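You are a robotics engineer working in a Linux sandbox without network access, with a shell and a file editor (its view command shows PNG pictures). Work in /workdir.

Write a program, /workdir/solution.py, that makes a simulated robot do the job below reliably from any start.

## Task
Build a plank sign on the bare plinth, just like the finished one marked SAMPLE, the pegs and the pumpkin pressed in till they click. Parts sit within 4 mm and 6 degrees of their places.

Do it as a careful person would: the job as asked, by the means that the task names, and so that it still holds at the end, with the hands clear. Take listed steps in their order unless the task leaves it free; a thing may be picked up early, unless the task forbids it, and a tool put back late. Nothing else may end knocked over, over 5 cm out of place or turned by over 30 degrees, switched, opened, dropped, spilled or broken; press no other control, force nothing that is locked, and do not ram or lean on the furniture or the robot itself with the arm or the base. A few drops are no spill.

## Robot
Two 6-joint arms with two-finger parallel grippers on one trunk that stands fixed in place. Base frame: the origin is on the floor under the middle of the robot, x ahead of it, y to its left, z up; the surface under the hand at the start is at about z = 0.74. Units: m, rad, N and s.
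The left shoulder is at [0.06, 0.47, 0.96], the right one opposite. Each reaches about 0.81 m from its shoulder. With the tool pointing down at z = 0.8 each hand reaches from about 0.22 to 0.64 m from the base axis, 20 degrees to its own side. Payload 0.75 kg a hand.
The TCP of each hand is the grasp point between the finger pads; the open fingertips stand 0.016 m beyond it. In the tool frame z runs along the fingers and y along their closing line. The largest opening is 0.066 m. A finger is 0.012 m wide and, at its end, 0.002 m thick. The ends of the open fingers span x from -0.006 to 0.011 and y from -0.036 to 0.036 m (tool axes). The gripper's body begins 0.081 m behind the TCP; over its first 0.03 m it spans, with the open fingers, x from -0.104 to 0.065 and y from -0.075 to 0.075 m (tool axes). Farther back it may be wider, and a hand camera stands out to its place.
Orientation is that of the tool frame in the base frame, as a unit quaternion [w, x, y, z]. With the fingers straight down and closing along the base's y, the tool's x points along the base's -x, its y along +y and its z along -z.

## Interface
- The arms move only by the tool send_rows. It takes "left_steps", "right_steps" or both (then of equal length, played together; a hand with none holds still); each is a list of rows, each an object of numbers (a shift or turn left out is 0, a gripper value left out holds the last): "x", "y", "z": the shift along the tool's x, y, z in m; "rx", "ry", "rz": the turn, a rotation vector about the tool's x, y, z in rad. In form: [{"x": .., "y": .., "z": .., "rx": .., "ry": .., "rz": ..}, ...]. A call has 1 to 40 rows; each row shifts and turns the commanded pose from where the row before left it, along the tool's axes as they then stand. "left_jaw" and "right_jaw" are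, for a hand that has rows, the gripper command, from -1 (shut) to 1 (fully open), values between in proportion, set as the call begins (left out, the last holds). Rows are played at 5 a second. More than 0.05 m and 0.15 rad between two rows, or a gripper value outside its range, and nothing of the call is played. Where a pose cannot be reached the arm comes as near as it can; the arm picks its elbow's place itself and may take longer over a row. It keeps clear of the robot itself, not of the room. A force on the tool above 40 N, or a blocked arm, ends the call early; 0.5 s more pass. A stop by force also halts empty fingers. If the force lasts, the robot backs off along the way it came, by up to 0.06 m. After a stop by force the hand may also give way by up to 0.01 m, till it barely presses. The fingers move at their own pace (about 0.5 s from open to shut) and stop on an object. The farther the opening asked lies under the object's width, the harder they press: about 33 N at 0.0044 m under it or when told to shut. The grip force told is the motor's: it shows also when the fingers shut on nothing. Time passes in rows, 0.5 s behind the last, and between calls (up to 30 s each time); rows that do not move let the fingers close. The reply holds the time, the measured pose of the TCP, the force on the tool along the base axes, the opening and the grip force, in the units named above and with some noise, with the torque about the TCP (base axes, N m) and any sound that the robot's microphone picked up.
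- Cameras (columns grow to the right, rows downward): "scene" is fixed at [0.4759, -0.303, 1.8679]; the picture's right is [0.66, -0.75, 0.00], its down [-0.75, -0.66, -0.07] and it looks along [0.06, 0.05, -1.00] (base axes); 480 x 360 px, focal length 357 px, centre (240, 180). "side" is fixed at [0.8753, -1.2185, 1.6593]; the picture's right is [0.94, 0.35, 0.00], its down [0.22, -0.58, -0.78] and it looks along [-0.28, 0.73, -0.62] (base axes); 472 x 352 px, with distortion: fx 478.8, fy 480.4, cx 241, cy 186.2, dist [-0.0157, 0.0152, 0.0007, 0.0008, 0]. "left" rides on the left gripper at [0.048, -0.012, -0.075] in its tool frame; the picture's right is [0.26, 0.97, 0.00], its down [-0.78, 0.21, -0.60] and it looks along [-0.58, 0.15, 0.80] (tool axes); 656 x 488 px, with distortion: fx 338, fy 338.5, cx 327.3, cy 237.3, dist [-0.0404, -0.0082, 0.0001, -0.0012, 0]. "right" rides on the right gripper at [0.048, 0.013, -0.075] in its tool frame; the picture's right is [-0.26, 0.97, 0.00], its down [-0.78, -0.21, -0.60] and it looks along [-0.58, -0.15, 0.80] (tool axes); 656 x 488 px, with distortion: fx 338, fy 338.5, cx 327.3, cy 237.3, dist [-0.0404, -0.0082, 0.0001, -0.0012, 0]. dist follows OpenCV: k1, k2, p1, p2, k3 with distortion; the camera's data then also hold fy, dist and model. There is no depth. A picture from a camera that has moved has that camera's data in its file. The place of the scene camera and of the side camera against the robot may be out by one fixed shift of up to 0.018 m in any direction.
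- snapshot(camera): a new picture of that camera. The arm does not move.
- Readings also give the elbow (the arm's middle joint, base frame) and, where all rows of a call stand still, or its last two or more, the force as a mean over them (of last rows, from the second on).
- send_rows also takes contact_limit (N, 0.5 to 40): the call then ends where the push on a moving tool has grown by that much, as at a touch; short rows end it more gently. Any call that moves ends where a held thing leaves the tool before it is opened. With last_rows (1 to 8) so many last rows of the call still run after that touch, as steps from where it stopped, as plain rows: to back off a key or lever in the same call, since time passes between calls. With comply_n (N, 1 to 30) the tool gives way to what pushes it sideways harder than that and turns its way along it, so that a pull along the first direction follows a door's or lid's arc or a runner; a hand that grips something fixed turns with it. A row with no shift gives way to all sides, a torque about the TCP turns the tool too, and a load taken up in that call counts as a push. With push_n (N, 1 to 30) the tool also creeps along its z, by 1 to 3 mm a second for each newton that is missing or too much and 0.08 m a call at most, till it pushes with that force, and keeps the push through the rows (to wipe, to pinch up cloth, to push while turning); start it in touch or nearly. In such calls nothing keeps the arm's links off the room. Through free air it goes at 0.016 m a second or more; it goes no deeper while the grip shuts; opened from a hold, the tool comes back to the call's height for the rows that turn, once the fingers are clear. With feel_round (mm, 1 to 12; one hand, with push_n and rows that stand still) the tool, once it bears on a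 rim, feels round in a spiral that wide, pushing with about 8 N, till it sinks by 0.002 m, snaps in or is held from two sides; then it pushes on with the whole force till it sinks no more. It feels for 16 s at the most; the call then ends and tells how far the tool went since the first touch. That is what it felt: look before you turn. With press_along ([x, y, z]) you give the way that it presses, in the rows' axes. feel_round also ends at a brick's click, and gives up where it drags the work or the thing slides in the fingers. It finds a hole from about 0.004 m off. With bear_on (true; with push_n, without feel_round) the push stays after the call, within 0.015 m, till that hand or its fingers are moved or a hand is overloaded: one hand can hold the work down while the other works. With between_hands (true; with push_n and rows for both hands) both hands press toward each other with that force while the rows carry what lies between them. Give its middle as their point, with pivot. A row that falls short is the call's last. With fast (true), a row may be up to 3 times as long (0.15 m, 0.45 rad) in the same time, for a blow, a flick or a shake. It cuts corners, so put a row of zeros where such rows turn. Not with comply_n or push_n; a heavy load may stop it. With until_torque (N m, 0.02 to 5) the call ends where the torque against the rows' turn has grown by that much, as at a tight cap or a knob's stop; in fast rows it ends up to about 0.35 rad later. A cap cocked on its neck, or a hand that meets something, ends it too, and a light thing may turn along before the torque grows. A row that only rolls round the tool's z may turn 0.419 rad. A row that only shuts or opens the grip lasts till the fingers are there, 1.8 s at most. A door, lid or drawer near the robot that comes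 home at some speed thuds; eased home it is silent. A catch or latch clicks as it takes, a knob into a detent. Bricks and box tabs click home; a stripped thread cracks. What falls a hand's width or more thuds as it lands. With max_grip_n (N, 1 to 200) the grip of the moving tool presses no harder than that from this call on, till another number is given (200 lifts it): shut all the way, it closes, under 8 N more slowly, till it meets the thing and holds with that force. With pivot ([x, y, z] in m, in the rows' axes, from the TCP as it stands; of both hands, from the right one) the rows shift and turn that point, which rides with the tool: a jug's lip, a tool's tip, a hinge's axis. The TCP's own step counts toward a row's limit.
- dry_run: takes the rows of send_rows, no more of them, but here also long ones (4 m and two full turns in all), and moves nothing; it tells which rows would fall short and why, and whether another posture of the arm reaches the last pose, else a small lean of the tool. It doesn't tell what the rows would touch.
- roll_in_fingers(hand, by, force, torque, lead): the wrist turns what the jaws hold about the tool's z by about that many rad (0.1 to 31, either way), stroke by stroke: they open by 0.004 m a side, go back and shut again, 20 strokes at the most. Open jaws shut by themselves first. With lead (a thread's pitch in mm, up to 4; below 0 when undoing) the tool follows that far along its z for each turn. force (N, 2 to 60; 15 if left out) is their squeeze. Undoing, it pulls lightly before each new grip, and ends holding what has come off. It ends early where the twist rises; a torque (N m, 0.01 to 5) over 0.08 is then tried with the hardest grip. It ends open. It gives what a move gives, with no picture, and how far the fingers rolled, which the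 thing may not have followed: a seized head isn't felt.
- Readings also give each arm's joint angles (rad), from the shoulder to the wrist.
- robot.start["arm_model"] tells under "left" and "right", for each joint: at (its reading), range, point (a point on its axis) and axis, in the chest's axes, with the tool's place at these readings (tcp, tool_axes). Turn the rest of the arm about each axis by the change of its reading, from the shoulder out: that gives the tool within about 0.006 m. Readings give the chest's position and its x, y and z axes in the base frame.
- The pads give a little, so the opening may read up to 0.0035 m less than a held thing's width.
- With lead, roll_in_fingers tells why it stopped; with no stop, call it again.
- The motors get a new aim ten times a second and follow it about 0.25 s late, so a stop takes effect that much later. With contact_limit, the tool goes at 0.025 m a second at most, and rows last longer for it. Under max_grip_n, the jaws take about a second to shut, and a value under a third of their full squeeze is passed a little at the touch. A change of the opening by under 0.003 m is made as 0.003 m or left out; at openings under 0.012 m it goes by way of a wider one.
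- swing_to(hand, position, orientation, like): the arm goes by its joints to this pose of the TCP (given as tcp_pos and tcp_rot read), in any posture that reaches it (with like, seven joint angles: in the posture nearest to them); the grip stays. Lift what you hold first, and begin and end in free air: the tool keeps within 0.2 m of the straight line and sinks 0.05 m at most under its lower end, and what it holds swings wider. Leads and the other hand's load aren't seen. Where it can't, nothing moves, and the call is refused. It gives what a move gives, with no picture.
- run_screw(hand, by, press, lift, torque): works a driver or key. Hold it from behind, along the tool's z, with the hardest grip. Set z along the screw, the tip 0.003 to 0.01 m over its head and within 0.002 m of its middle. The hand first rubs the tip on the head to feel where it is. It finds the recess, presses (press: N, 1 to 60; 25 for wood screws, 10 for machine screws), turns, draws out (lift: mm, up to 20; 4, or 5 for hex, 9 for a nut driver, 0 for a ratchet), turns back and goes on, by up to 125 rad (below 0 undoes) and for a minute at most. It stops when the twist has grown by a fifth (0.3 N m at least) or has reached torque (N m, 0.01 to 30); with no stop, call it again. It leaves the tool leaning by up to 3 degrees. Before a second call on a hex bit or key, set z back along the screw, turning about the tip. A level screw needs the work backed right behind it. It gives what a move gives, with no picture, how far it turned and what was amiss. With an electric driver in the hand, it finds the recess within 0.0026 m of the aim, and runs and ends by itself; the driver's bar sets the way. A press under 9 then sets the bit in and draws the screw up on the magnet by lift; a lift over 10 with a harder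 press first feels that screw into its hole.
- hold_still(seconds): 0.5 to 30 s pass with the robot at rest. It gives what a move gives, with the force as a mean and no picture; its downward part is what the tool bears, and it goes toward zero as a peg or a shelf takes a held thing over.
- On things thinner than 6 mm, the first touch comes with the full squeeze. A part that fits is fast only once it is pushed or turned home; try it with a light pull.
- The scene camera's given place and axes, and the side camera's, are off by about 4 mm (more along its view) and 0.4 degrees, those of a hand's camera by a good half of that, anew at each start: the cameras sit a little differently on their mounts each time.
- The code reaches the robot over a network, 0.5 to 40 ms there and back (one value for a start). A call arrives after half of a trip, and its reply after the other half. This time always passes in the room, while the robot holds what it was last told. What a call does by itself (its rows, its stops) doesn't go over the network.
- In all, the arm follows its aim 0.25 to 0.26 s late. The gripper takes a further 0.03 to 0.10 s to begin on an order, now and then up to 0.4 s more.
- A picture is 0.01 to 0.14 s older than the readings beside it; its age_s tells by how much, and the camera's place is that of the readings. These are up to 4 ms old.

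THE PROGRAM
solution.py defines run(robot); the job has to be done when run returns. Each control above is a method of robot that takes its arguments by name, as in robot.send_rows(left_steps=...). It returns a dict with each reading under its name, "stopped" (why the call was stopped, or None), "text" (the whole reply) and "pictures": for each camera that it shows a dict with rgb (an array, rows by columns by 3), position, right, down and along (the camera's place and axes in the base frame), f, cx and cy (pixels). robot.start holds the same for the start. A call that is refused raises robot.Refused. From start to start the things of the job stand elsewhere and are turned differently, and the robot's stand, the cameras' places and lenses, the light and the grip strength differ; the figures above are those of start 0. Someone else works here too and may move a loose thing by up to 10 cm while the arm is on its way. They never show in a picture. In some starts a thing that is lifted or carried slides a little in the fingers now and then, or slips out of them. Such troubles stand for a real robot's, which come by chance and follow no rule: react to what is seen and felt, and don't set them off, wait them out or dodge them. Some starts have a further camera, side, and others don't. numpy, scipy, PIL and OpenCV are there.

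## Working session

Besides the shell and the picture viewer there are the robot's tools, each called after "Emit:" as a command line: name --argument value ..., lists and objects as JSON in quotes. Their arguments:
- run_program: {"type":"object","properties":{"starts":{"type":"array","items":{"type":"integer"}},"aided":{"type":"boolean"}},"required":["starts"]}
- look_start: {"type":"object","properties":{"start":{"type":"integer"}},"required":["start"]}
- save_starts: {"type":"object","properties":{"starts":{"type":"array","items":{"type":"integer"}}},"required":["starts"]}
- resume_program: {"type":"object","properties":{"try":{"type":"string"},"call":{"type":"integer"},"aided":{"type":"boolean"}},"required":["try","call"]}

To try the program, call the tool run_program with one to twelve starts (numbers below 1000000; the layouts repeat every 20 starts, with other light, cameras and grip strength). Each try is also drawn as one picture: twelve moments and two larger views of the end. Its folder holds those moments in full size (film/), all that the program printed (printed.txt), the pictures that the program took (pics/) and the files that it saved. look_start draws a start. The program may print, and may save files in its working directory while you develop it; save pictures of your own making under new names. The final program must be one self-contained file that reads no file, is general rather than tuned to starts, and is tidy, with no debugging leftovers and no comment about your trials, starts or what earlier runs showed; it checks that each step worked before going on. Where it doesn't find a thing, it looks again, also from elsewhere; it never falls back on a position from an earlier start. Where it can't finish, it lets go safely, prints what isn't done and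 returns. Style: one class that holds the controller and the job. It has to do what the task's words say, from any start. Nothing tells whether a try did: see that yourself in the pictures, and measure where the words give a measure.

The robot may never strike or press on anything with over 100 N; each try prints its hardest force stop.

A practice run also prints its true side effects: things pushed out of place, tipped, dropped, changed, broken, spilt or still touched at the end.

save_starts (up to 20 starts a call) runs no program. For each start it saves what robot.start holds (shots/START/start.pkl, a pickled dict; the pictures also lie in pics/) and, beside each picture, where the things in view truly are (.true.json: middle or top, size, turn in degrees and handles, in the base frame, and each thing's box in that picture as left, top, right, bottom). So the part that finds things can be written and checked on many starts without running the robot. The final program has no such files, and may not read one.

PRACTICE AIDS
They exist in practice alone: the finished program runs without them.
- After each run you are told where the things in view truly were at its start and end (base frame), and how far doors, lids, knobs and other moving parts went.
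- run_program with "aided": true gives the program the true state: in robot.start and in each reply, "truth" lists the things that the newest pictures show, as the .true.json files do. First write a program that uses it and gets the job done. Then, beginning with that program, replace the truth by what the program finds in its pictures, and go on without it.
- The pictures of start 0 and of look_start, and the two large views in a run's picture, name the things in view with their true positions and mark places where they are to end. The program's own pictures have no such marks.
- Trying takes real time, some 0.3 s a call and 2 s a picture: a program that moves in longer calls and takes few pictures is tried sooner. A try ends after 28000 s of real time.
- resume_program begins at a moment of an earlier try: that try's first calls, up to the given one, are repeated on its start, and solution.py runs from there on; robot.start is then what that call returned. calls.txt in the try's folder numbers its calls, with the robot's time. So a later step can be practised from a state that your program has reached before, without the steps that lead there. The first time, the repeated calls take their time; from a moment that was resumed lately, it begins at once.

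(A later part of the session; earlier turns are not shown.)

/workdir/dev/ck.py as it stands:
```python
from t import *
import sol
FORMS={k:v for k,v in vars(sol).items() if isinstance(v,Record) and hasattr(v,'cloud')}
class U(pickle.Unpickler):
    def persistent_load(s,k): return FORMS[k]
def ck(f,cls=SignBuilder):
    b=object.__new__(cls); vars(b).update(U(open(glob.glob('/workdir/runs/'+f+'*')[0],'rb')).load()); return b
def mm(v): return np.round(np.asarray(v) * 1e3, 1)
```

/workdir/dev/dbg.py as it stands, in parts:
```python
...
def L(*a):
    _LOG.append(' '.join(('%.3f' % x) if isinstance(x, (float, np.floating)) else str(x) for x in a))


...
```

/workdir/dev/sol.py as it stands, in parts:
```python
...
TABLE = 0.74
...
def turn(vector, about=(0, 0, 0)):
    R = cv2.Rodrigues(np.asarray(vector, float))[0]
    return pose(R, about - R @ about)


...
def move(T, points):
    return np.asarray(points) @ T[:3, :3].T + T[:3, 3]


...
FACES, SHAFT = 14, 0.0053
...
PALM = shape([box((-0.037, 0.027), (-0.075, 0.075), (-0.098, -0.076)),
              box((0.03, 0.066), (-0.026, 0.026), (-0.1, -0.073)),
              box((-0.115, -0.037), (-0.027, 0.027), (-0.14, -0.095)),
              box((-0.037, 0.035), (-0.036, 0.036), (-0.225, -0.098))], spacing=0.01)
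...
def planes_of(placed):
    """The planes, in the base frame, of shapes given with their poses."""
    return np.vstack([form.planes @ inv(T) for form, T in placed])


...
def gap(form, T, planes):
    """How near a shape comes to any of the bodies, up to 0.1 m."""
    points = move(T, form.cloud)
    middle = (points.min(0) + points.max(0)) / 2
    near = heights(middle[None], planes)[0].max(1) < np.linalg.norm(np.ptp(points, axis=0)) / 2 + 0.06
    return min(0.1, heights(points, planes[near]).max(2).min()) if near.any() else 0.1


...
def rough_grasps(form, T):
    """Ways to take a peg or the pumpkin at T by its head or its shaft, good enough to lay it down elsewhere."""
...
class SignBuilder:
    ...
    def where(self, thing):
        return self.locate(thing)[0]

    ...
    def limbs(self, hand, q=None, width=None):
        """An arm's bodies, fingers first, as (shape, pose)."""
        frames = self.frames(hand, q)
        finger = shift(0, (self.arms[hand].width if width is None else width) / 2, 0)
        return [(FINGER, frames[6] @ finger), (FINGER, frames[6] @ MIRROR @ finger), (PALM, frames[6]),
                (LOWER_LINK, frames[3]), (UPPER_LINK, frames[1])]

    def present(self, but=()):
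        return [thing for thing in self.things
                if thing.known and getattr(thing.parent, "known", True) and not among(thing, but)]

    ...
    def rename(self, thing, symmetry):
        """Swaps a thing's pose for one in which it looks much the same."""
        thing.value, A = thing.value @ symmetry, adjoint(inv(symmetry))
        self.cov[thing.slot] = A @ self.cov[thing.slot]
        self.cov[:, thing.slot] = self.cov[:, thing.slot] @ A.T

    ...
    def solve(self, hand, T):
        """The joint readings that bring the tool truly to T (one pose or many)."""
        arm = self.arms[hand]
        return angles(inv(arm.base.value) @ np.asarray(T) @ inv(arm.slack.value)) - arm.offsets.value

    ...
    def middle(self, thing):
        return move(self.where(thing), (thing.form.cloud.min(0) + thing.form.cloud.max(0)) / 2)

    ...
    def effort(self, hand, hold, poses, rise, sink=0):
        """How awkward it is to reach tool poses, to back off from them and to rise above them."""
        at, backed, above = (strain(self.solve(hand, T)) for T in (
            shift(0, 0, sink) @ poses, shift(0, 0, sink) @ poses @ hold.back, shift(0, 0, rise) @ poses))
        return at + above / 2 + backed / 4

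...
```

```bash
cd /workdir; cat src/i_handling.py
```

```text
    # ------------------------------------------------------------ taking and leaving

    def close_in(self, plan):
        """Looks at a thing from just before the grasp, then brings the open fingers round it."""
        thing, hand, hold = plan.thing, plan.hand, plan.hold
        expected = self.where(thing) @ plan.way
        self.make_way(hand, self.solve(hand, [expected] + [T @ hold.T for T in plan.poses]))
        self.look_from(hand, self.solve(hand, expected @ hold.back), hold.gape)
        if not thing.fits and not self.confirm(thing, hand):
            self.lose(thing)
        T = self.where(thing) @ plan.way
        if np.linalg.norm(untwist(inv(expected) @ T) * (1, 1, 1, 0.05, 0.05, 0.05)) > 0.012:
            raise Trouble(f"the {thing.name} has shifted")
        self.jaws(hand, hold.gape)
        self.travel(hand, self.solve(hand, T @ hold.back))
        self.settle(hand, between(T, T @ hold.back, 0.45), hold.pinch, 0.003, tries=3)
        self.settle(hand, T, hold.pinch, 0.002, tries=3, weights=1)
        return T

    def take_hold(self, plan):
        """Closes in on a thing and shuts the fingers on it."""
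        thing, hand, hold = plan.thing, plan.hand, plan.hold
        T = self.close_in(plan)
        if thing.form is PLANK:
            self.tip_plank(thing, hand, hold)
        elif thing.form is PLINTH:
            self.steer(hand, [T], tremble=8, push=(-3 * Z, hold.pinch))
        self.jaws(hand, 0)
        if not self.grips(hand, hold):
            self.let_go(hand, hold)
            thing.misses += 1
            if thing.misses % 2 == 0:
                thing.home = None
                self.lose(thing)
            self.doubt(thing, TUMBLE if thing.form.pieces else NUDGE / 3, shift(self.where(thing)[:3, 3]))
            raise Trouble(f"the grasp missed the {thing.name}")

    def tip_plank(self, plank, hand, hold):
        """Moves the open fingers to where a standing plank will lean when they shut, so that they don't jerk it."""
        T, pinch = self.where(plank), move(hold.T, hold.pinch)
        _, across, up = (inv(T) @ self.tool(hand))[:3, 1]
        lean = turn(np.arctan(up / across) * X, 0.003 * Z)
        step = move(T @ lean, pinch) - move(T, pinch)
        if np.linalg.norm(step) > 0.002:
            self.steer(hand, [shift(step) @ self.tool(hand)], 0.003, tremble=8)
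            plank.value = plank.value @ lean

    def grips(self, hand, hold):
        width = self.arms[hand].width
        return width > EMPTY and abs(width - hold.width + 0.002) < 0.003 + 0.13 * hold.width

    def grab(self, plan):
        """Takes hold of a thing, which from then on rides with the hand."""
        thing, hand, hold, arm = plan.thing, plan.hand, plan.hold, self.arms[plan.hand]
        if thing.form.pieces:
            self.rename(thing, plan.way @ inv(hold.T))
            plan.way = hold.T
        self.take_hold(plan)
        inside = inv(self.tool(hand)) @ self.where(thing)
        pinch = move(inside @ hold.T, hold.pinch)
        inside = shift(0, -pinch[1], 0) @ turn(swing((inside @ hold.T)[:3, 1], Y), pinch) @ inside
        self.put(thing, self.tool(hand) @ inside, SLIP + thing.form.roll, hand, self.tool(hand) @ shift(pinch))
        arm.held, arm.hold, thing.seated = thing, hold, False

    def pick(self, plan):
        lift = self.lift_of(plan.thing)
        self.grab(plan)
        self.steer(plan.hand, [shift(0, 0, lift) @ self.tool(plan.hand)], 0.008)

    def let_go(self, hand, hold):
        """Opens the fingers and backs off."""
        self.jaws(hand, hold.gape)
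        self.steer(hand, [self.tool(hand) @ hold.back], 0.01)

    def release(self, thing, T, spread, parent=None):
        """Lets go of a thing, which is expected to come to rest at T."""
        hand, arm = thing.parent, self.arms[thing.parent]
        self.put(thing, T, spread, parent)
        arm.held = None
        self.let_go(hand, arm.hold)

    def posture_for(self, thing, T):
        return self.solve(thing.parent, T @ inv(thing.value))

    def guide(self, thing, poses, step=0.004, force=0, point=(0, 0, 0), tremble=8):
        """Moves a held thing through poses, perhaps pushing down with one of its points."""
        push = (-force * Z, move(thing.value, point)) if force else None
        self.steer(thing.parent, [T @ inv(thing.value) for T in poses], step, tremble, push)

    def align(self, thing, T, point=(0, 0, 0), **how):
        return self.settle(thing.parent, T @ inv(thing.value), move(thing.value, point), **how)

    def miss(self, thing, T, point=(0, 0, 0)):
        """How far a point of a thing is from where it would be at pose T."""
        return move(self.where(thing), point) - move(T, point)

    def held_goal(self, thing, task):
        """The easiest goal at which the hand has room with a thing as it sits in the fingers, or None."""
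        hold = Record(**{**vars(self.arms[thing.parent].hold), "T": inv(thing.value)})
        planes = self.obstacles(but=[thing])
        short = Record(**{**vars(task), "sink": task.sink + 0.005 * bool(thing.form.pieces)})
        goals = (self.choose_goal(thing.parent, thing, hold, each, planes, spare=spare)[1]
                 for each, spare in ((task, 0), (task, -0.003), (short, -0.003)))
        return next((goal for goal in goals if goal is not None), None)

    def hover(self, thing, task):
        """Carries a held thing to over the easiest goal, and down to it; that goal, or None."""
        hand, goal = thing.parent, self.held_goal(thing, task)
        if goal is not None:
            planes, T = self.obstacles(but=[thing]), shift(0, 0, task.rise) @ goal
            highs = [self.posture_for(thing, shift(0, 0, more) @ T) for more in (0.035, 0.02, 0.01, 0)]
            self.travel(hand, next((q for q in highs if strain(q) < 4 and self.room(hand, q, planes) > 0), highs[-1]))
            self.guide(thing, [T], 0.01, tremble=4)
            self.arms[hand].free_at = self.tool(hand)[2, 3] - 0.005
        return goal

    def lowest(self, thing, goal, height):
        """The pose nearest to a goal to which the hand has room to lower a part from a height."""
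        hand = thing.parent
        planes, width = self.obstacles(but=[thing], arm=OTHER[hand]), self.arms[hand].hold.gape
        for lower in np.r_[np.arange(height, 0.002, -0.003), 0]:
            if self.room(hand, self.posture_for(thing, shift(0, 0, lower) @ goal), planes, width) < 0:
                break
            height = lower
        return shift(0, 0, height) @ goal

    def park(self, thing, way, limit=None):
        """Moves a part off the plinth's way, or to where it can go on from at less than a cost."""
        task, holds = self.parking(thing, way, self.attitude(thing) if thing.name == "post" else None), None
        if thing.form.pieces:
            self.rename(thing, turn(np.arctan2(*self.where(thing)[2, 1::-1]) * Z))
            holds = rough_grasps(thing.form, self.where(thing))
        task.extra[task.extra > (limit or HOPELESS)] = np.inf
        for _ in range(8):
            plan = self.plan(thing, task, holds)
            if plan is None:
                break
            if limit is None or self.plan(thing, self.task(thing), start=plan.poses[0]):
                self.pick(plan)
                return self.lay_down(thing, task)
            task.extra[np.abs(task.goals - plan.poses[0])[:, :3].max((1, 2)) < 0.05] = np.inf
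            task.extra[np.linalg.norm((task.goals - plan.poses[0])[:, :3, 3], axis=1) < 0.07] += 0.5
        raise Blocked(f"the {thing.name} can't be moved to a better place")

    def lay_down(self, thing, task=None):
        """Lays a held part on the table, as a task has it or else in any way that the grasp allows."""
        def tasks():
            if task:
                yield task
            for rest in thing.form.rests[:1] + [self.attitude(thing)]:
                yield self.parking(thing, [self.where(self.plinth)], rest, sink=0.015)

        goal = next((goal for goal in (self.hover(thing, each) for each in tasks()) if goal is not None), None)
        if goal is None:
            raise Trouble(f"there is no place to lay the {thing.name} down")
        low = self.lowest(thing, goal, 0.015)
        self.align(thing, shift(0, 0, 0.008) @ low, within=0.003, tries=2)
        self.guide(thing, [low], force=1, tremble=0)
        self.release(thing, goal, TUMBLE if thing.form.pieces else NUDGE / 3)

    def set_down(self, thing):
        """Lowers a held part straight down as far as there is room, and lets go."""
        hand, T = thing.parent, self.where(thing)
        planes, load = self.obstacles(but=[thing], arm=OTHER[hand]), (thing.form, thing.value)
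        for _ in range(80):
            if self.room(hand, self.posture_for(thing, shift(0, 0, -0.005) @ T), planes, load=load) > 0:
                T = shift(0, 0, -0.005) @ T
        self.attempt(self.guide, thing, [T], 0.01)
        self.release(thing, T, TUMBLE)

    def drag(self, way):
        """Pulls the plinth by a socket's wall along as much of its way as one grasp allows."""
        plan = self.plan_drag(way)
        if plan is None:
            raise Trouble("no hand can pull the plinth")
        hand = plan.hand
        self.plinth.tries += 1
        self.take_hold(plan)
        inside = inv(self.tool(hand)) @ self.where(self.plinth)
        self.steer(hand, [T @ inv(inside) for T in plan.poses], 0.01, push=(-2 * Z, plan.hold.pinch))
        self.plinth.tries = 0
        T = self.tool(hand) @ inside
        self.put(self.plinth, flat(*T[:2, 3], yaw_of(T)), (0.006, 0.006, 0.0002, 0.001, 0.001, 0.06))
        self.let_go(hand, plan.hold)
        if not self.confirm(self.plinth, hand):
            self.lose(self.plinth)

    def draw_rack(self):
        """Pulls the plank rack a little closer, once, if a plank in it is hard to reach."""
        self.need(self.plank_rack)
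        plan = not self.rack_drawn and self.plan_rack()
        if plan:
            step = shift((plan.poses[0] - self.where(plan.thing))[:3, 3])
            self.take_hold(plan)
            self.rack_drawn = True
            self.steer(plan.hand, [step @ self.tool(plan.hand)], 0.004, push=(-4 * Z, plan.hold.pinch))
            self.put(self.plank_rack, step @ self.where(self.plank_rack), (0.006, 0.006, 0.0002, 0.001, 0.001, 0.05))
            self.let_go(plan.hand, plan.hold)
            if not self.confirm(self.plank_rack, plan.hand):
                self.lose(self.plank_rack)

    # ------------------------------------------------------------ setting parts in

    def watch(self, thing, partners, points, goal, within):
        """Measures points of a held part against the things they go into, with the other hand's camera."""
        hand, view, seen = thing.parent, None, [False] * (1 + len(partners))
        self.doubt(thing, SLIP, self.tool(hand))
        start = self.where(thing)
        avoid = [self.posture_for(thing, T) for T in (start, between(start, goal, 0.5), goal)]

        def drift():
            return np.vstack([self.drift(thing, partner, point)[:2] for partner, point in zip(partners, points)])

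        for _ in range(3):
            view = self.look(OTHER[hand], [thing] + partners, move(start, np.mean(points, 0)), (0.17, 0.23, 0.3, 0.4),
                             avoid=avoid, unlike=view, drift=drift()) or view
            seen = [before or view and other.fits for before, other in zip(seen, [thing] + partners)]
            if all(seen) and self.scatter(drift()) < within:
                break
        for other, fitted in zip(partners, seen[1:]):
            if not fitted and not self.confirm(other, OTHER[hand]) and other.fits is False:
                self.lose(other)
        if not seen[0]:
            raise Trouble(f"the {thing.name} can't be made out in the hand")

    def glance(self, thing, base):
        """Measures a held part anew, with the other hand's camera as it stands."""
        self.doubt(thing, (SLIP + thing.form.roll) / 5, self.tool(thing.parent))
        for other in [base] + [self.rail] * 2 * (thing.form is PEG):
            self.doubt(other, NUDGE / 20, self.where(other))
        self.study(self.snap(OTHER[thing.parent]))

    def line_up(self, thing, T, within):
        """Brings a long part to a pose, again if it is seen to have slid in the fingers."""
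        for _ in range(3):
            self.align(thing, T, within=within, lever=0.08)
            before = self.where(thing)
            self.glance(thing, self.plinth)
            if thing.fits is False:
                break
            if np.linalg.norm(untwist(inv(before) @ self.where(thing)) * (1, 1, 1, 0.02, 0.1, 0.1)) < 0.0015:
                return
        raise Trouble(f"the {thing.name} doesn't keep still in the hand")

    def tap(self, thing, top, point, tight):
        """Comes down with a point of a held part on where its hole should be, and follows it as it sinks."""
        def sunk():
            return -self.miss(thing, top, point)[2]

        if thing.form.pieces:
            self.guide(thing, [shift(0, 0, 0.005) @ top, shift(0, 0, -0.006) @ top], 0.002, tremble=0)
            for force in (3, 6, 9):
                if sunk() > 0.0075 or force > 3 and sunk() < 0.001 and not tight:
                    break
                self.guide(thing, [shift(0, 0, -sunk() - 0.003) @ top], 0.002, force, point)
        else:
            self.guide(thing, [shift(0, 0, 0.005) @ top, top], 0.002, tremble=0)
            self.guide(thing, [top], 0.002, 3.5, point, tremble=0)
            if 0.0015 < sunk() < 0.004:
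                self.guide(thing, [shift(0, 0, -0.002) @ self.where(thing)], 0.002, 3.5, point, tremble=4)

    def tap_in(self, thing, base, goal, point, depth, enough):
        """Taps a point of a part on its hole till it sinks deep enough, each time nearer to where the hole is seen.

        If that doesn't find the hole, the taps spread round it, with a look from other sides now and then.
        Returns the goal where it went in.
        """
        aim, place = np.zeros(3), inv(self.where(base)) @ goal
        self.align(thing, shift(0, 0, depth + 0.008) @ goal, point, within=0.0015, tries=2)
        for count in range(14):
            if count % 5 == 4:
                self.guide(thing, [shift(aim + (depth + 0.005) * Z) @ goal], 0.002, tremble=0)
                self.watch(thing, [base], [point], goal, 0)
                goal = self.where(base) @ place
            self.tap(thing, shift(aim + depth * Z) @ goal, point, tight=base.form is POST)
            self.glance(thing, base)
            goal = self.where(base) @ place
            miss = self.miss(thing, goal, point)
            if miss[2] < depth - enough:
                return shift(miss * (0.7, 0.7, 0)) @ goal
            spread = 0.0009 * np.sqrt(max(0, count - 1)) * np.array([np.cos(2.4 * count), np.sin(2.4 * count), 0])
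            aim = np.clip(aim - 0.4 * (miss - spread) * (1, 1, 0), -0.005, 0.005)
        raise Trouble(f"the {thing.name} doesn't find its hole")

    def seat_post(self, post, goal):
        place = inv(self.where(self.plinth)) @ goal
        self.watch(post, [self.plinth], [-TENON * Z], goal, 0.0006)
        goal = self.tap_in(post, self.plinth, self.where(self.plinth) @ place, -TENON * Z, TENON, 0.004)
        self.guide(post, [goal], 0.004, 2, -TENON * Z, tremble=4)
        self.guide(post, [goal], tremble=0)
        self.glance(post, self.plinth)
        if self.miss(post, goal)[2] > 0.009:
            raise Trouble("the post hasn't sunk into its socket")
        self.release(post, self.where(self.plinth) @ place, (0.0004, 0.0004, 0.002, 0.01, 0.01, 0.02), self.plinth)

    def bridge(self, goal, x):
        """A goal moved to lie centred between two points, one at x in each post's top."""
        ends = [move(self.where(post), (x, 0, POST_TOP)) for post in self.posts]
        along = (ends[1] - ends[0]) * (1, 1, 0)
        aside = (np.mean(ends, 0) - goal[:3, 3]) * (1, 1, 0)
        return shift(aside) @ turn(swing(goal[:3, 0], along * np.sign(along @ goal[:3, 0])), goal[:3, 3]) @ goal

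    def seat_plank(self, plank, goal):
        """Dips one end into its groove, then the other, and lowers the plank as far as the hand can go."""
        place = inv(self.where(self.plinth)) @ goal
        depth = PLINTH_TOP + POST_TOP - place[2, 3]
        self.watch(plank, self.posts, [-PLANK_HALF * X, PLANK_HALF * X], shift(0, 0, max(0, depth - 0.12)) @ goal, 0.0012)
        goal = self.bridge(self.where(self.plinth) @ place, 0)

        def dipped(end, inset, height):
            return goal @ shift(-end * inset, 0, depth + height) @ turn(0.07 * end * Y, end * PLANK_HALF * X)

        end = min((-1, 1), key=lambda end: strain(self.posture_for(plank, dipped(end, 0, 0.004))))
        self.line_up(plank, dipped(end, 0.0035, 0.006), 0.0015)
        self.guide(plank, [dipped(end, 0.0035, -0.008), dipped(end, -0.002, -0.008),
                           goal @ shift(0.002 * end, 0, depth - 0.012), goal @ shift(0, 0, depth - 0.025)], 0.003)
        if self.miss(plank, goal)[2] > depth - 0.018:
            raise Trouble("the plank missed its grooves")
        self.guide(plank, [self.lowest(plank, goal, depth - 0.025)], 0.008)
        plank.form = PLANK
        self.release(plank, goal, (0.001, 0.0005, 0.001, 0.01, 0.005, 0.004), self.plinth)

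    def seat_rail(self, rail, goal):
        place = inv(self.where(self.plinth)) @ goal
        self.watch(rail, self.posts, [move(inv(goal), self.middle(post)) * X for post in self.posts], goal, 0.0009)
        goal = self.bridge(self.where(self.plinth) @ place, POST_HOLE)
        self.line_up(rail, shift(0, 0, 0.006) @ goal, 0.001)
        self.guide(rail, [goal], 0.002, tremble=0)
        self.guide(rail, [goal], 0.002, 1, tremble=0)
        self.release(rail, goal, (0.0015, 0.0015, 0.0005, 0.005, 0.003, 0.015), self.plinth)

    def seat_knob(self, thing, goal):
        """Leads a peg's or the pumpkin's tip into each hole on its way, and presses it home.

        Once it stands in the first hole it is let go there in any case: wedged in a post, a peg would draw that out.
        """
        shaft, tip = thing.form.depth, thing.form.tip * Z
        holes = [(self.plinth, (*PUMPKIN_AT, PLINTH_TOP), shaft, 0.007)]
        if thing.form is PEG:
            post = min(self.posts, key=lambda post: np.linalg.norm(self.middle(post) - goal[:3, 3]))
            end = np.sign(move(inv(self.where(self.rail)), goal[:3, 3])[0])
            holes = [(self.rail, (end * PEG_X, 0, 0), shaft, 0.007),
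                     (post, (POST_HOLE, 0, POST_TOP), shaft - 2 * RAIL_HALF, 0.002)]
        self.watch(thing, [hole[0] for hole in holes], [tip] * len(holes), goal, 0.0007)
        if self.held_goal(thing, Record(**{**vars(self.task(thing)), "goals": goal[None]})) is None:
            raise Trouble(f"the fingers have no room with the {thing.name} as it is held")
        self.sounds.clear()
        for base, hole, depth, enough in holes:
            goal = shift((move(self.where(base), hole) - goal[:3, 3]) * (1, 1, 0)) @ goal
            try:
                goal = self.tap_in(thing, base, goal, tip, depth, enough)
            except Trouble:
                if base.form is not POST:
                    raise
                break
        else:
            for force in (4, 8, 12, 15):
                height = self.miss(thing, goal)[2]
                if not self.clicked() and height > -0.0005:
                    self.guide(thing, [shift(0, 0, max(0, height - 0.004)) @ goal], 0.003, force)
        height = self.miss(thing, goal)[2]
        self.guide(thing, [shift(0, 0, height) @ goal], 0.003, 3, tremble=0)
        self.release(thing, goal if self.clicked() else shift(0, 0, max(height, 0.002)) @ goal, PLAY / 2, self.plinth)
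        thing.seated = self.clicked()
        if not thing.seated:
            raise Trouble(f"the {thing.name} doesn't click")

    def clicked(self):
        return [sound for sound in self.sounds if sound in ("snap", "pop")][-1:] == ["snap"]

    def thumb(self, thing):
        """Presses with the fingertips on a peg or the pumpkin that stands in its hole; whether it clicked."""
        goals = self.where(thing) @ [turn(roll * Z) for roll in degrees(180, 15)]
        plan = self.plan(thing, Record(goals=goals, rise=0, sink=-0.003, extra=0.0), thumbs(thing.form))
        if plan is None:
            return False
        hand, tip, T = plan.hand, plan.hold.pinch, self.close_in(plan)
        seat = self.task(thing).goals[0, 2, 3]
        self.sounds.clear()
        for force in (3, 6, 9, 12, 15, 18, 21, 24):
            self.steer(hand, [T], 0.003, 8, (-force * Z, tip))
            T = shift(0, 0, (move(self.tool(hand), tip) - move(T, tip))[2]) @ T
            if self.clicked() or move(T, tip)[2] < seat + thing.form.half_height - 0.004:
                break
        self.steer(hand, [T], 0.003, 0, (-2 * Z, tip))
        self.steer(hand, [T @ plan.hold.back], 0.01)
        height = seat if self.clicked() else max(seat, move(T, tip)[2] - thing.form.half_height - 0.002)
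        self.put(thing, shift(0, 0, height - self.where(thing)[2, 3]) @ self.where(thing), PLAY / 2, self.plinth)
        return self.clicked()
```

```bash
cd /workdir; cat src/j_job.py; sed -n 72,125p src/b_shapes.py
```

```text
    # ------------------------------------------------------------ the job

    def attempt(self, step, *things):
        """Tries a step; whether it worked."""
        try:
            step(*things)
        except (Trouble, ValueError, self.robot.Refused) as trouble:
            self.trouble = trouble
            return False
        return True

    def persist(self, step, *things):
        """Tries a step till it works, recovering in between."""
        for _ in range(7):
            if self.attempt(step, *things):
                return
            trouble = self.trouble
            for hand in HANDS:
                self.attempt(self.recover, hand)
            if isinstance(trouble, Blocked):
                break
        raise trouble

    def recover(self, hand):
        """Makes sure of an arm's aim, draws its load out of the work and lays down what has slipped."""
        arm = self.arms[hand]
        if not arm.anchored:
            self.anchor(hand)
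        if arm.held and arm.width <= EMPTY:
            self.attempt(self.lose, arm.held)
        if arm.held:
            slipped, below = not self.grips(hand, arm.hold), arm.free_at - self.tool(hand)[2, 3]
            arm.hold = Record(**{**vars(arm.hold), "width": arm.width + 0.002})
            if below > 0:
                self.steer(hand, [shift(0, 0, below + 0.005) @ self.tool(hand)], 0.003)
            if slipped:
                self.lay_down(arm.held)
        elif self.reading[hand + "_gripper_force"] > 10:
            self.jaws(hand, min(OPENING, arm.width + SPARE))

    def draw_near(self):
        """Clears a way and pulls the plinth to where both hands can work on it."""
        self.empty_hands()
        for _ in range(5):
            self.need(self.plinth, self.post_rack, self.plank_rack, self.rail)
            self.attempt(self.need, self.pumpkin, *self.pegs)
            way = self.plinth_way()
            if len(way) == 1:
                return
            states = np.array([(*T[:2, 3], yaw_of(T)) for T in way])
            for thing in sorted(self.loose(), key=lambda thing: not thing.form.pieces):
                if self.clearance(self.placed([thing]), PLINTH, np.eye(4), states).min() < 0.015:
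                    self.park(thing, way)
            self.drag(way)

    def empty_hands(self, but=None):
        for arm in self.arms.values():
            if arm.held and arm.held is not but:
                self.lay_down(arm.held)

    def fetch(self, thing):
        """Takes up a part so that it can go into the sign, by way of a better place if need be."""
        for moves in range(3):
            self.need(self.plinth, thing.parent, thing)
            if thing.form is PLAIN_POST:
                self.find_groove(thing)
            plan = self.plan(thing, self.task(thing))
            if plan and (plan.cost < 4 + 2 * moves or thing.form is POST or moves == 2):
                return self.pick(plan)
            try:
                self.park(thing, [self.where(self.plinth)], min(BLOCKED, plan.cost + 1) if plan else BLOCKED)
            except Blocked:
                if plan is None and thing.form.pieces and thing.tries < 2:
                    self.lose(thing)
                if plan is None:
                    raise
                return self.pick(self.plan(thing, self.task(thing)) or plan)
        raise Blocked(f"no hand can set the {thing.name} in")

    def mount(self, thing):
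        """Fetches a part, sets it into the sign and checks it."""
        thing.tries += 1
        self.empty_hands(but=thing if thing.tries % (6 if thing.name == "post" else 3) else None)
        if thing.parent not in HANDS:
            self.need(self.plinth, thing.parent, thing)
            if thing.parent is self.plinth and self.finish(thing):
                return
            self.fetch(thing)
        self.need(self.plinth)
        hand, goal = thing.parent, self.hover(thing, self.task(thing))
        if goal is None:
            self.empty_hands()
            raise Trouble(f"the {thing.name} can't be set in the way it is held")
        if thing.form.pieces:
            return self.seat_knob(thing, goal)
        {"post": self.seat_post, "plank": self.seat_plank, "rail": self.seat_rail}[thing.name](thing, goal)
        self.study(self.snap(OTHER[hand]))
        if not thing.fits and not self.confirm(thing, OTHER[hand]):
            self.lose(thing)
        if not self.in_place(thing):
            raise Trouble(f"the {thing.name} is not in its place")
        thing.seated = True

    def finish(self, thing):
        """Whether a part that already stands in the sign is home, or can be pressed home."""
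        thing.seated = self.thumb(thing) if thing.form.pieces else self.in_place(thing)
        if thing.form is PEG and not thing.seated:
            self.confirm(thing)
            if self.miss(thing, self.task(thing).goals[0])[2] < 0.013:
                raise Trouble("the peg sticks in its post")
        return thing.seated

    def in_place(self, thing):
        """Whether a part is measured to sit well within what the task allows."""
        T, middle = self.where(thing), move(inv(self.where(thing)), self.middle(thing))
        return any(np.linalg.norm(move(T, middle) - move(goal, middle)) < 0.0035 and
                   np.linalg.norm(untwist(inv(goal) @ T)[3:]) < 0.09 for goal in self.task(thing).goals)

    def order_posts(self):
        """Gives each post the socket that suits it; the posts, the one that goes farther first."""
        def cost(posts):
            self.posts = posts
            plans = [self.plan(post, self.task(post)) for post in posts]
            return sum(plan.cost if plan else HOPELESS for plan in plans)

        self.posts = min(self.posts[:], self.posts[::-1], key=cost)
        shoulder = self.arms[self.nearer_hand(self.middle(self.post_rack))].shoulder
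        return sorted(self.posts, key=lambda post: -np.linalg.norm((self.task(post).goals[0] - shoulder)[:3, 3]))

    def build(self):
        self.survey()
        self.attempt(self.persist, self.draw_rack)
        self.attempt(self.persist, self.draw_near)
        self.attempt(self.persist, self.draw_rack)
        self.need(self.plinth)
        pumpkin = [self.pumpkin]
        for thing in pumpkin + self.order_posts() + pumpkin + self.planks + [self.rail] + self.pegs + pumpkin:
            if not thing.seated and not self.attempt(self.persist, self.mount, thing):
                if not thing.form.pieces:
                    raise self.trouble

    def run(self):
        """Does the job, leaves the hands clear and tells what isn't done."""
        self.attempt(self.build)
        trouble = self.trouble
        self.attempt(self.persist, self.empty_hands)
        for hand, arm in self.arms.items():
            if arm.held:
                self.attempt(self.set_down, arm.held)
            self.attempt(self.persist, self.rest, hand)
        undone = [part.name for part in self.parts() if not part.seated]
        print(f"Not set in: {', '.join(undone)} ({trouble})." if undone else "The sign is built.")
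        beads += [(*(a + (b - a) * (k + 0.5) / count), *(b - a) / count, *first, *second, number)
                  for k in range(count)]
    return Record(solids=solids, beads=np.array(beads), pieces=pieces, roll=0 * ROLL, rests=[np.eye(4)],
                  planes=np.array([body.planes for body in solids]),
                  cloud=np.vstack([skin(body, spacing) for body in solids]))


def knob(radius, half_height, shaft, stem, colour):
    """A pumpkin head on a pointed shaft, about the head's middle; seated, the head stays a little proud."""
    tip = -half_height - shaft
    arc, around = np.linspace(-np.pi / 2, np.pi / 2, 11), np.arange(28) * np.pi / 14
    head = zip(radius * (0.47 + 0.53 * np.cos(arc)), half_height * np.sin(arc))
    pin = zip([0.0011, SHAFT / 2, SHAFT / 2], [tip, tip + 0.007, 0])
    pieces = [np.array([(r * np.cos(a), r * np.sin(a), z) for r, z in line for a in around]) for line in (head, pin)]
    solids = [drum(radius, -half_height, half_height, colour), drum(SHAFT / 2, tip, -half_height, TAN),
              drum(0.002, half_height, half_height + stem, SHADE)]
    made = shape(solids, pieces=pieces)
    made.radius, made.tip, made.half_height, made.roll = radius, tip, half_height, ROLL
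    made.depth = shaft - 0.0012
    made.rests = [shift(0, 0, radius * 0.93) @ turn(-tilt * Y) for tilt in (1.47, 1)] + [shift(0, 0, -tip)]
    return made


PLINTH_TOP, SOCKET_X, SOCKET_Y, SOCKET_HALF = 0.026, 0.1, 0.022, 0.0095
POST_TOP, POST_HALF, TENON, TENON_HALF = 0.181, 0.013, 0.022, 0.009
PLANK_HALF, PLANK_HIGH, PLANKS = 0.095, 0.036, 5
RAIL_HALF, PEG_X, POST_HOLE, PUMPKIN_AT = 0.008, 0.104, -0.004, (0.085, -0.026)
RAIL_Z = PLINTH_TOP + POST_TOP + RAIL_HALF
MOUTH = [(0.013, -0.0072), (0.004, -0.0072), (0.004, 0.0072), (0.013, 0.0072)]

PLINTH = shape([block(0.135, 0.05, 0, PLINTH_TOP, DARK)]
               + [block(0.006, 0.006, 0.024, 0.025, SHADE, x, SOCKET_Y) for x in (-SOCKET_X, SOCKET_X)],
               prism(oblong(0.135, 0.05), 0, PLINTH_TOP) + rim(circle(0.0032, *PUMPKIN_AT), PLINTH_TOP)
               + [edge for x in (-SOCKET_X, SOCKET_X)
                  for edge in rim(oblong(SOCKET_HALF, SOCKET_HALF, x, SOCKET_Y), PLINTH_TOP)])
PLAIN_POST = shape([block(POST_HALF, POST_HALF, 0, POST_TOP, DARK), block(TENON_HALF, TENON_HALF, -TENON, 0, TAN)],
                   prism(oblong(POST_HALF, POST_HALF), 0, POST_TOP))
POST = shape(PLAIN_POST.solids,
             prism(oblong(POST_HALF, POST_HALF), 0, POST_TOP)
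             + prism(oblong(TENON_HALF, TENON_HALF), -TENON, -0.001)[1::3]
             + prism(oblong(TENON_HALF, TENON_HALF), -TENON, -0.001)[2::3]
             + rim(MOUTH, POST_TOP)[:3] + rim(circle(0.0032, POST_HOLE, 0), POST_TOP)
             + [((POST_HALF, y, 0), (POST_HALF, y, POST_TOP - 0.007), X, X) for y in (-0.0046, 0.0046)])
PLANK = shape([block(PLANK_HALF, 0.004, 0, PLANK_HIGH)],
              prism(oblong(PLANK_HALF, 0.004), 0, PLANK_HIGH))
RAIL = shape([block(0.125, 0.016, -RAIL_HALF, RAIL_HALF, DARK)],
             prism(oblong(0.125, 0.016), -RAIL_HALF, RAIL_HALF)
             + [edge for x in (-PEG_X, PEG_X) for up in (-1, 1)
                for edge in rim(circle(0.00375, x, 0), up * RAIL_HALF, up * Z)])
PEG = knob(0.0157, 0.0107, 0.0338, 0.007, CREAM)
PUMPKIN = knob(0.0227, 0.0155, 0.021, 0.01, ORANGE)
PLANK_SLOTS = [shift(0, 0.052 * (k - 2), 0.006) for k in range(PLANKS)]
PLANK_RACK = shape([block(0.105, 0.12, 0, 0.013, TAN)],
                   prism(oblong(0.105, 0.12), 0, 0.013)
```

```bash
cd /workdir; sh dev/mksol.sh; cd dev; python t23.py; cat mksol.sh; grep -n "def room" -A32 ../src/f_moving.py; grep -n "def limbs" -A20 ../src/*.py
```

```text
057_start207/ck_082 [ 0.674 -0.063  0.763] [-0.41   0.907  0.095] 884 164 0.4s 1.7s
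     eff 2.0 -28.5 13.0 tilt 50 [ 0.477  1.19   0.786  0.726  0.406 -2.193] [7.400000095367432, 22.899999618530273, 0.30000001192092896, -0.30000001192092896] False
     eff 2.0 -26.5 13.0 tilt 50 [0.469 1.2   0.773 0.731 0.416 0.939] [23.299999237060547, 7.699999809265137, -1.399999976158142, -3.4000000953674316] False
     eff 2.0 -26.5 13.0 tilt 54 [0.462 1.185 0.847 0.99  0.353 0.661] [23.799999237060547, 7.300000190734863, -6.900000095367432, -8.300000190734863] False
     eff 2.0 -26.5 13.0 tilt 58 [0.456 1.18  0.903 1.297 0.326 0.334] [24.5, 5.5, -7.199999809265137, -9.600000381469727] False
     eff 2.1 -28.5 13.0 tilt 46 [0.516 1.179 0.777 0.309 0.374 1.363] [23.299999237060547, 8.199999809265137, 3.4000000953674316, -5.199999809265137] False
     eff 2.1 -30.5 11.0 tilt 50 [ 0.475  1.2    0.769  0.72   0.413 -2.187] [5.900000095367432, 21.399999618530273, -0.800000011920929, -1.600000023841858] False
     eff 2.1 -26.5 11.0 tilt 54 [0.464 1.195 0.83  0.976 0.355 0.677] [22.700000762939453, 6.099999904632568, -8.300000190734863, -7.699999809265137] False
     eff 2.1 -26.5 11.0 tilt 50 [0.47  1.211 0.755 0.72  0.421 0.952] [22.0, 6.400000095367432, -2.9000000953674316, -3.9000000953674316] False
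057_start207/ck_128 [ 0.675 -0.062  0.762] [-0.411  0.906  0.098] 884 164 0.3s 2.5s
     eff 2.0 -28.5 13.0 tilt 50 [ 0.477  1.19   0.787  0.728  0.407 -2.192] [6.800000190734863, 22.299999237060547, -0.20000000298023224, 71.69999694824219] False
     eff 2.0 -26.5 13.0 tilt 50 [0.469 1.201 0.771 0.73  0.415 0.945] [22.700000762939453, 7.099999904632568, -1.7000000476837158, 71.5999984741211] False
     eff 2.0 -26.5 13.0 tilt 54 [0.463 1.186 0.845 0.99  0.351 0.665] [23.200000762939453, 6.699999809265137, -7.099999904632568, 64.0999984741211] False
     eff 2.1 -26.5 13.0 tilt 58 [0.456 1.181 0.901 1.299 0.324 0.337] [23.899999618530273, 4.900000095367432, -7.599999904632568, 57.599998474121094] False
     eff 2.1 -30.5 11.0 tilt 50 [ 0.475  1.201  0.77   0.721  0.413 -2.185] [5.300000190734863, 20.799999237060547, -1.2999999523162842, 71.9000015258789] False
     eff 2.1 -28.5 13.0 tilt 46 [0.516 1.18  0.775 0.306 0.373 1.37 ] [22.700000762939453, 7.599999904632568, 3.0, 75.19999694824219] False
     eff 2.1 -26.5 11.0 tilt 54 [0.464 1.196 0.828 0.975 0.354 0.682] [22.100000381469727, 5.5, -8.5, 63.099998474121094] False
     eff 2.1 -26.5 11.0 tilt 50 [0.47  1.212 0.753 0.719 0.42  0.957] [21.399999618530273, 5.800000190734863, -3.200000047683716, 70.80000305175781] False
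055_start196/ck_344 [ 0.703 -0.115  0.756] [-0.23   0.97   0.084] 1030 370 0.6s 7.7s
     eff 1.9 -29.7 13.0 tilt 54 [ 0.563  1.19   0.861 -1.101  0.387 -0.237] [1.7000000476837158, 19.299999237060547, 4.5, 47.599998474121094] False
     eff 1.9 -31.7 13.0 tilt 50 [ 0.554  1.201  0.794 -0.816  0.447 -0.53 ] [1.899999976158142, 18.600000381469727, 11.199999809265137, 57.599998474121094] False
     eff 1.9 -29.7 13.0 tilt 58 [ 0.569  1.185  0.917 -1.448  0.363  0.116] [1.2999999523162842, 19.799999237060547, -3.700000047683716, 41.79999923706055] False
     eff 1.9 -23.7 13.0 tilt 46 [ 0.507  1.187  0.786 -0.343  0.421  2.135] [18.100000381469727, 2.5999999046325684, 10.100000381469727, 73.5999984741211] True
     eff 1.9 -23.7 13.0 tilt 50 [ 0.421  1.185  0.822  0.621  0.389 -1.974] [1.399999976158142, 16.899999618530273, 7.099999904632568, 59.29999923706055] False
     eff 2.0 -21.7 13.0 tilt 50 [0.414 1.19  0.821 0.632 0.39  1.151] [17.200000762939453, 1.7000000476837158, 6.5, 56.5] False
     eff 2.0 -27.7 13.0 tilt 46 [ 0.511  1.192  0.77  -0.34   0.429 -1.008] [2.200000047683716, 17.700000762939453, 12.100000381469727, 75.0] True
     eff 2.0 -31.7 11.0 tilt 54 [ 0.559  1.197  0.85  -1.09   0.386 -0.251] [0.30000001192092896, 18.0, 3.0999999046325684, 46.099998474121094] False
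055_start187/ck_1*pumpkin [ 0.667 -0.067  0.756] [-0.404  0.907  0.118] 880 160 0.4s 2.8s
     eff 2.0 -28.5 13.0 tilt 50 [ 0.479  1.195  0.8    0.756  0.394 -2.202] [-0.10000000149011612, 15.300000190734863, -3.9000000953674316, 63.400001525878906] False
     eff 2.1 -26.5 13.0 tilt 50 [0.471 1.205 0.786 0.757 0.403 0.935] [15.699999809265137, 0.20000000298023224, -4.699999809265137, 65.5999984741211] False
     eff 2.1 -26.5 13.0 tilt 54 [0.465 1.192 0.857 1.025 0.343 0.649] [16.299999237060547, -0.20000000298023224, -7.0, 63.5] False
     eff 2.1 -30.5 11.0 tilt 50 [ 0.477  1.206  0.783  0.749  0.4   -2.195] [-1.7000000476837158, 13.800000190734863, -3.5999999046325684, 63.099998474121094] False
     eff 2.1 -26.5 13.0 tilt 58 [0.459 1.189 0.911 1.336 0.321 0.318] [16.899999618530273, -2.299999952316284, -11.699999809265137, 57.0] False
     eff 2.1 -28.5 13.0 tilt 46 [0.519 1.183 0.792 0.325 0.355 1.37 ] [15.699999809265137, 0.699999988079071, -1.5, 69.0] False
     eff 2.2 -26.5 11.0 tilt 50 [0.472 1.216 0.768 0.745 0.407 0.948] [14.399999618530273, -1.0, -6.099999904632568, 64.4000015258789] False
     eff 2.2 -26.5 11.0 tilt 54 [0.466 1.202 0.84  1.01  0.346 0.666] [15.100000381469727, -1.2999999523162842, -8.199999809265137, 62.400001525878906] False
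cd /workdir; cat src/[a-z]_*.py > /tmp/sol.py
python - <<'EOF'
s=open('/tmp/sol.py').read()
s=s.replace("""        mark, T = max(tried, key=lambda option: option[0], default=(0, None))
""","""        mark, T = max(tried, key=lambda option: option[0], default=(0, None))
        MARKS.append('%.2f/%.2f' % (mark, max([m for m, U in tried if np.linalg.norm(U[:3, 3] - T[:3, 3]) > .025 or abs(np.sin(yaw_of(U) - yaw_of(T))) > .15 or thing.name not in ('rail', 'plank rack') and np.cos(yaw_of(U) - yaw_of(T)) < 0], default=0)))
""")
open('/tmp/sol.py','w').write(s+'\nMARKS=[]\n')
EOF
103:    def room(self, hand, q, planes, width=None, load=None, finger_planes=None):
104-        """The least spare distance of an arm at q, and of its load (shape, pose in the tool)."""
105-        limbs = self.limbs(hand, q, width)
106-        near = planes if finger_planes is None else finger_planes
107-        gaps = [gap(*limb, near) - 0.002 for limb in limbs[:2]]
108-        gaps += [gap(*limbs[2], planes) - 0.007, gap(*limbs[3], planes) - 0.012]
109-        return min(gaps + ([gap(load[0], limbs[2][1] @ load[1], near)] if load else []))
110-
111-    def route(self, hand, goal, planes):
112-        """Postures that lead an arm to a goal well clear of all else, or None."""
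113-        arm = self.arms[hand]
114-        load = arm.held and (arm.held.form, arm.held.value)
115-        ends = [(self.tool(hand, q)[:3, 3], self.room(hand, q, planes, load=load)) for q in (arm.q, goal)]
116-
117-        def clear(a, b):
118-            postures = spaced([a, b], 0.4)
119-            for q in (postures[k] for k in self.rng.permutation(len(postures))):
120-                at = self.tool(hand, q)[:3, 3]
121-                need = min([0.02] + [spare + 0.1 * np.linalg.norm(at - end) - 0.005 for end, spare in ends])
122-                if self.room(hand, q, planes, load=load) < need:
123-                    return False
124-            return True
125-
126-        def exits(q):
127-            """Clear ways out of a posture, each a list that begins with it."""
128-            T = self.tool(hand, q)
129-            steps = [[]] + [[U] for U in self.solve(hand, [shift(0, 0, 0.07) @ T, T @ shift(0, 0, -0.06)])]
130-            steps = [way + [(way or [q])[0] - (0, by, 0, 0, 0, 0)] * (by > 0) for way in steps for by in (0, 0.2, 0.45)]
131-            return [[q] + way for way in steps
132-                    if np.isfinite(strain(np.array([q] + way)[1:])).all() and all(map(clear, [q] + way, way))]
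133-
134-        def length(path):
135-            return np.abs(np.diff(path, axis=0)).max(1).sum()
../src/d_state.py:127:    def limbs(self, hand, q=None, width=None):
../src/d_state.py-128-        """An arm's bodies, fingers first, as (shape, pose)."""
../src/d_state.py-129-        frames = self.frames(hand, q)
../src/d_state.py-130-        finger = shift(0, (self.arms[hand].width if width is None else width) / 2, 0)
../src/d_state.py-131-        return [(FINGER, frames[6] @ finger), (FINGER, frames[6] @ MIRROR @ finger), (PALM, frames[6]),
../src/d_state.py-132-                (LOWER_LINK, frames[3]), (UPPER_LINK, frames[1])]
../src/d_state.py-133-
../src/d_state.py-134-    def present(self, but=()):
../src/d_state.py-135-        return [thing for thing in self.things
../src/d_state.py-136-                if thing.known and getattr(thing.parent, "known", True) and not among(thing, but)]
../src/d_state.py-137-
../src/d_state.py-138-    def placed(self, things):
../src/d_state.py-139-        return [(thing.form, self.where(thing)) for thing in things]
../src/d_state.py-140-
../src/d_state.py-141-    def blinds(self, view):
../src/d_state.py-142-        """The planes of all that can hide something from a view."""
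../src/d_state.py-143-        limbs = [limb for hand in HANDS
../src/d_state.py-144-                 for limb in (self.limbs(hand, view.q, view.width) if hand == view.camera else self.limbs(hand))]
../src/d_state.py-145-        things = [grown(planes_of([(form, T)]), -0.3 * form.radius if form.pieces else -0.0003)
../src/d_state.py-146-                  for form, T in self.placed(self.present())]
../src/d_state.py-147-        return np.vstack(things + [grown(planes_of(limbs), 0.0015), ROOM.planes[1:]])
```

```bash
cd /workdir/dev; cat > t24.py <<'EOF'
from ck import *
import sol
for f,name in (('057_start207/ck_128','pumpkin'),('055_start196/ck_344','peg')):
    b=ck(f); t=max([x for x in b.things if x.name==name],key=lambda x:b.where(x)[0,3])
    for x in b.present(): print('   ',x.name,np.round(b.middle(x),3),x.seated)
    b.rename(t, turn(np.arctan2(*b.where(t)[2, 1::-1]) * Z)); T=b.where(t)
    holds=rough_grasps(t.form,T)
    r=sorted([(float(b.effort('right',h,T@h.ways,.055)[0]),k) for k,h in enumerate(holds) if h.width==SHAFT])[:3]
    for e,k in r:
        h=holds[k]; W=T@h.T; q=b.solve('right',W); L=b.limbs('right',q,h.gape)
        print(e,W[:3,:3].T.round(2).tolist(),'palm low',mm(move(W,PALM.cloud)[:,2].min()-TABLE), {x.name:float(mm(gap(*L[2],planes_of([(x.form,b.where(x))])))) for x in b.present() if gap(*L[2],planes_of([(x.form,b.where(x))]))<.03})
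EOF
python t24.py; grep -n "def obstacles" -A14 ../src/*.py; grep -n "^def strain" -A22 ../src/a_geometry.py
```

```text
    sample [0.811 0.292 0.864] False
    plinth [0.361 0.04  0.753] False
    post rack [ 0.364 -0.312  0.758] False
    plank rack [0.451 0.313 0.747] False
    rail [0.57  0.542 0.748] False
    pumpkin [ 0.677 -0.067  0.762] False
    peg [ 0.586 -0.123  0.755] False
    peg [ 0.483 -0.089  0.755] False
    post [0.26  0.058 0.846] True
    post [0.461 0.066 0.846] True
    plank [0.35  0.29  0.764] False
    plank [0.4   0.301 0.764] False
    plank [0.451 0.313 0.764] False
    plank [0.502 0.324 0.764] False
    plank [0.553 0.336 0.764] False
1.9768611130808535 [[0.56, -0.78, -0.28], [-0.66, -0.22, -0.71], [0.49, 0.59, -0.64]] palm low 16.5 {'peg': -0.20000000298023224}
2.019575686448549 [[-0.56, 0.78, 0.28], [0.66, 0.22, 0.71], [0.49, 0.59, -0.64]] palm low 11.9 {'peg': -1.7000000476837158}
2.024918707155853 [[-0.59, 0.76, 0.28], [0.62, 0.2, 0.76], [0.52, 0.62, -0.59]] palm low 3.6 {'peg': -7.099999904632568}
    sample [0.848 0.287 0.864] False
    plinth [0.312 0.08  0.753] False
    post rack [ 0.475 -0.257  0.758] False
    plank rack [0.59  0.381 0.746] False
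    rail [0.29  0.078 0.955] True
    pumpkin [0.334 0.166 0.778] True
    peg [ 0.706 -0.128  0.755] False
    peg [ 0.252 -0.205  0.755] False
    post [0.285 0.179 0.846] True
    post [ 0.295 -0.021  0.846] True
    plank [0.291 0.078 0.856] True
    plank [0.29  0.078 0.928] True
    plank [0.291 0.078 0.784] True
    plank [0.291 0.079 0.892] True
    plank [0.29  0.078 0.82 ] True
1.8888286686988818 [[0.15, -0.99, -0.03], [-0.58, -0.07, -0.81], [0.8, 0.14, -0.59]] palm low 4.5 {'post rack': 9.699999809265137}
1.8910604196041665 [[0.16, -0.99, -0.02], [-0.64, -0.08, -0.77], [0.75, 0.13, -0.64]] palm low 12.6 {'post rack': 11.199999809265137}
1.8933964588527818 [[0.15, -0.99, -0.03], [-0.53, -0.05, -0.85], [0.84, 0.15, -0.53]] palm low -3.7 {'post rack': 9.5}
../src/f_moving.py:98:    def obstacles(self, but=(), arm=None):
../src/f_moving.py-99-        """The planes of the room, the things that no hand holds, and an arm with its load."""
../src/f_moving.py-100-        placed = self.placed([thing for thing in self.present(but) if thing.parent not in HANDS or thing.parent == arm])
../src/f_moving.py-101-        return planes_of([(ROOM, np.eye(4))] + placed + (self.limbs(arm) if arm else []))
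../src/f_moving.py-102-
../src/f_moving.py-103-    def room(self, hand, q, planes, width=None, load=None, finger_planes=None):
../src/f_moving.py-104-        """The least spare distance of an arm at q, and of its load (shape, pose in the tool)."""
../src/f_moving.py-105-        limbs = self.limbs(hand, q, width)
../src/f_moving.py-106-        near = planes if finger_planes is None else finger_planes
../src/f_moving.py-107-        gaps = [gap(*limb, near) - 0.002 for limb in limbs[:2]]
../src/f_moving.py-108-        gaps += [gap(*limbs[2], planes) - 0.007, gap(*limbs[3], planes) - 0.012]
../src/f_moving.py-109-        return min(gaps + ([gap(load[0], limbs[2][1] @ load[1], near)] if load else []))
../src/f_moving.py-110-
../src/f_moving.py-111-    def route(self, hand, goal, planes):
../src/f_moving.py-112-        """Postures that lead an arm to a goal well clear of all else, or None."""
158:def strain(q):
159-    """How awkward postures are: infinite beyond the joints' limits, small well within them."""
160-    room = np.minimum(q - LOWEST, HIGHEST - q)
161-    return np.where((room > 0).all(-1), np.exp(-np.maximum(room, 0) / 0.17) @ (1, 1, 2, 1, 1, 1), np.inf)
162-
163-
164-def friction(q):
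165-    """How far from each joint its aim has to lie to bear the arm, and within what band of that it sticks."""
166-    load = 23 * np.sin(q[1] + CRANK) + 13 * np.sin(q[1] + q[2]) + 2
167-    return np.array([[0, 1.5 - load, -5, 0, 0, 0], [2.5, 4.5 + 0.58 * abs(load), 8, 2, 2, 0]]) / 1000
168-
169-
170-def pointing(place, heading, tilt=0.0, roll=0.0):
171-    """A tool pose with the fingers down, then tilted toward the heading, then rolled."""
172-    return shift(place) @ turn(heading * Z) @ turn((np.pi - tilt) * Y) @ turn(roll * Z)
173-
174-
175-def spaced(path, pace):
176-    """The postures after the first, filled in so that each is one row from the one before."""
177-    found = []
178-    for a, b in zip(path, path[1:]):
179-        count = 1
180-        while True:
```

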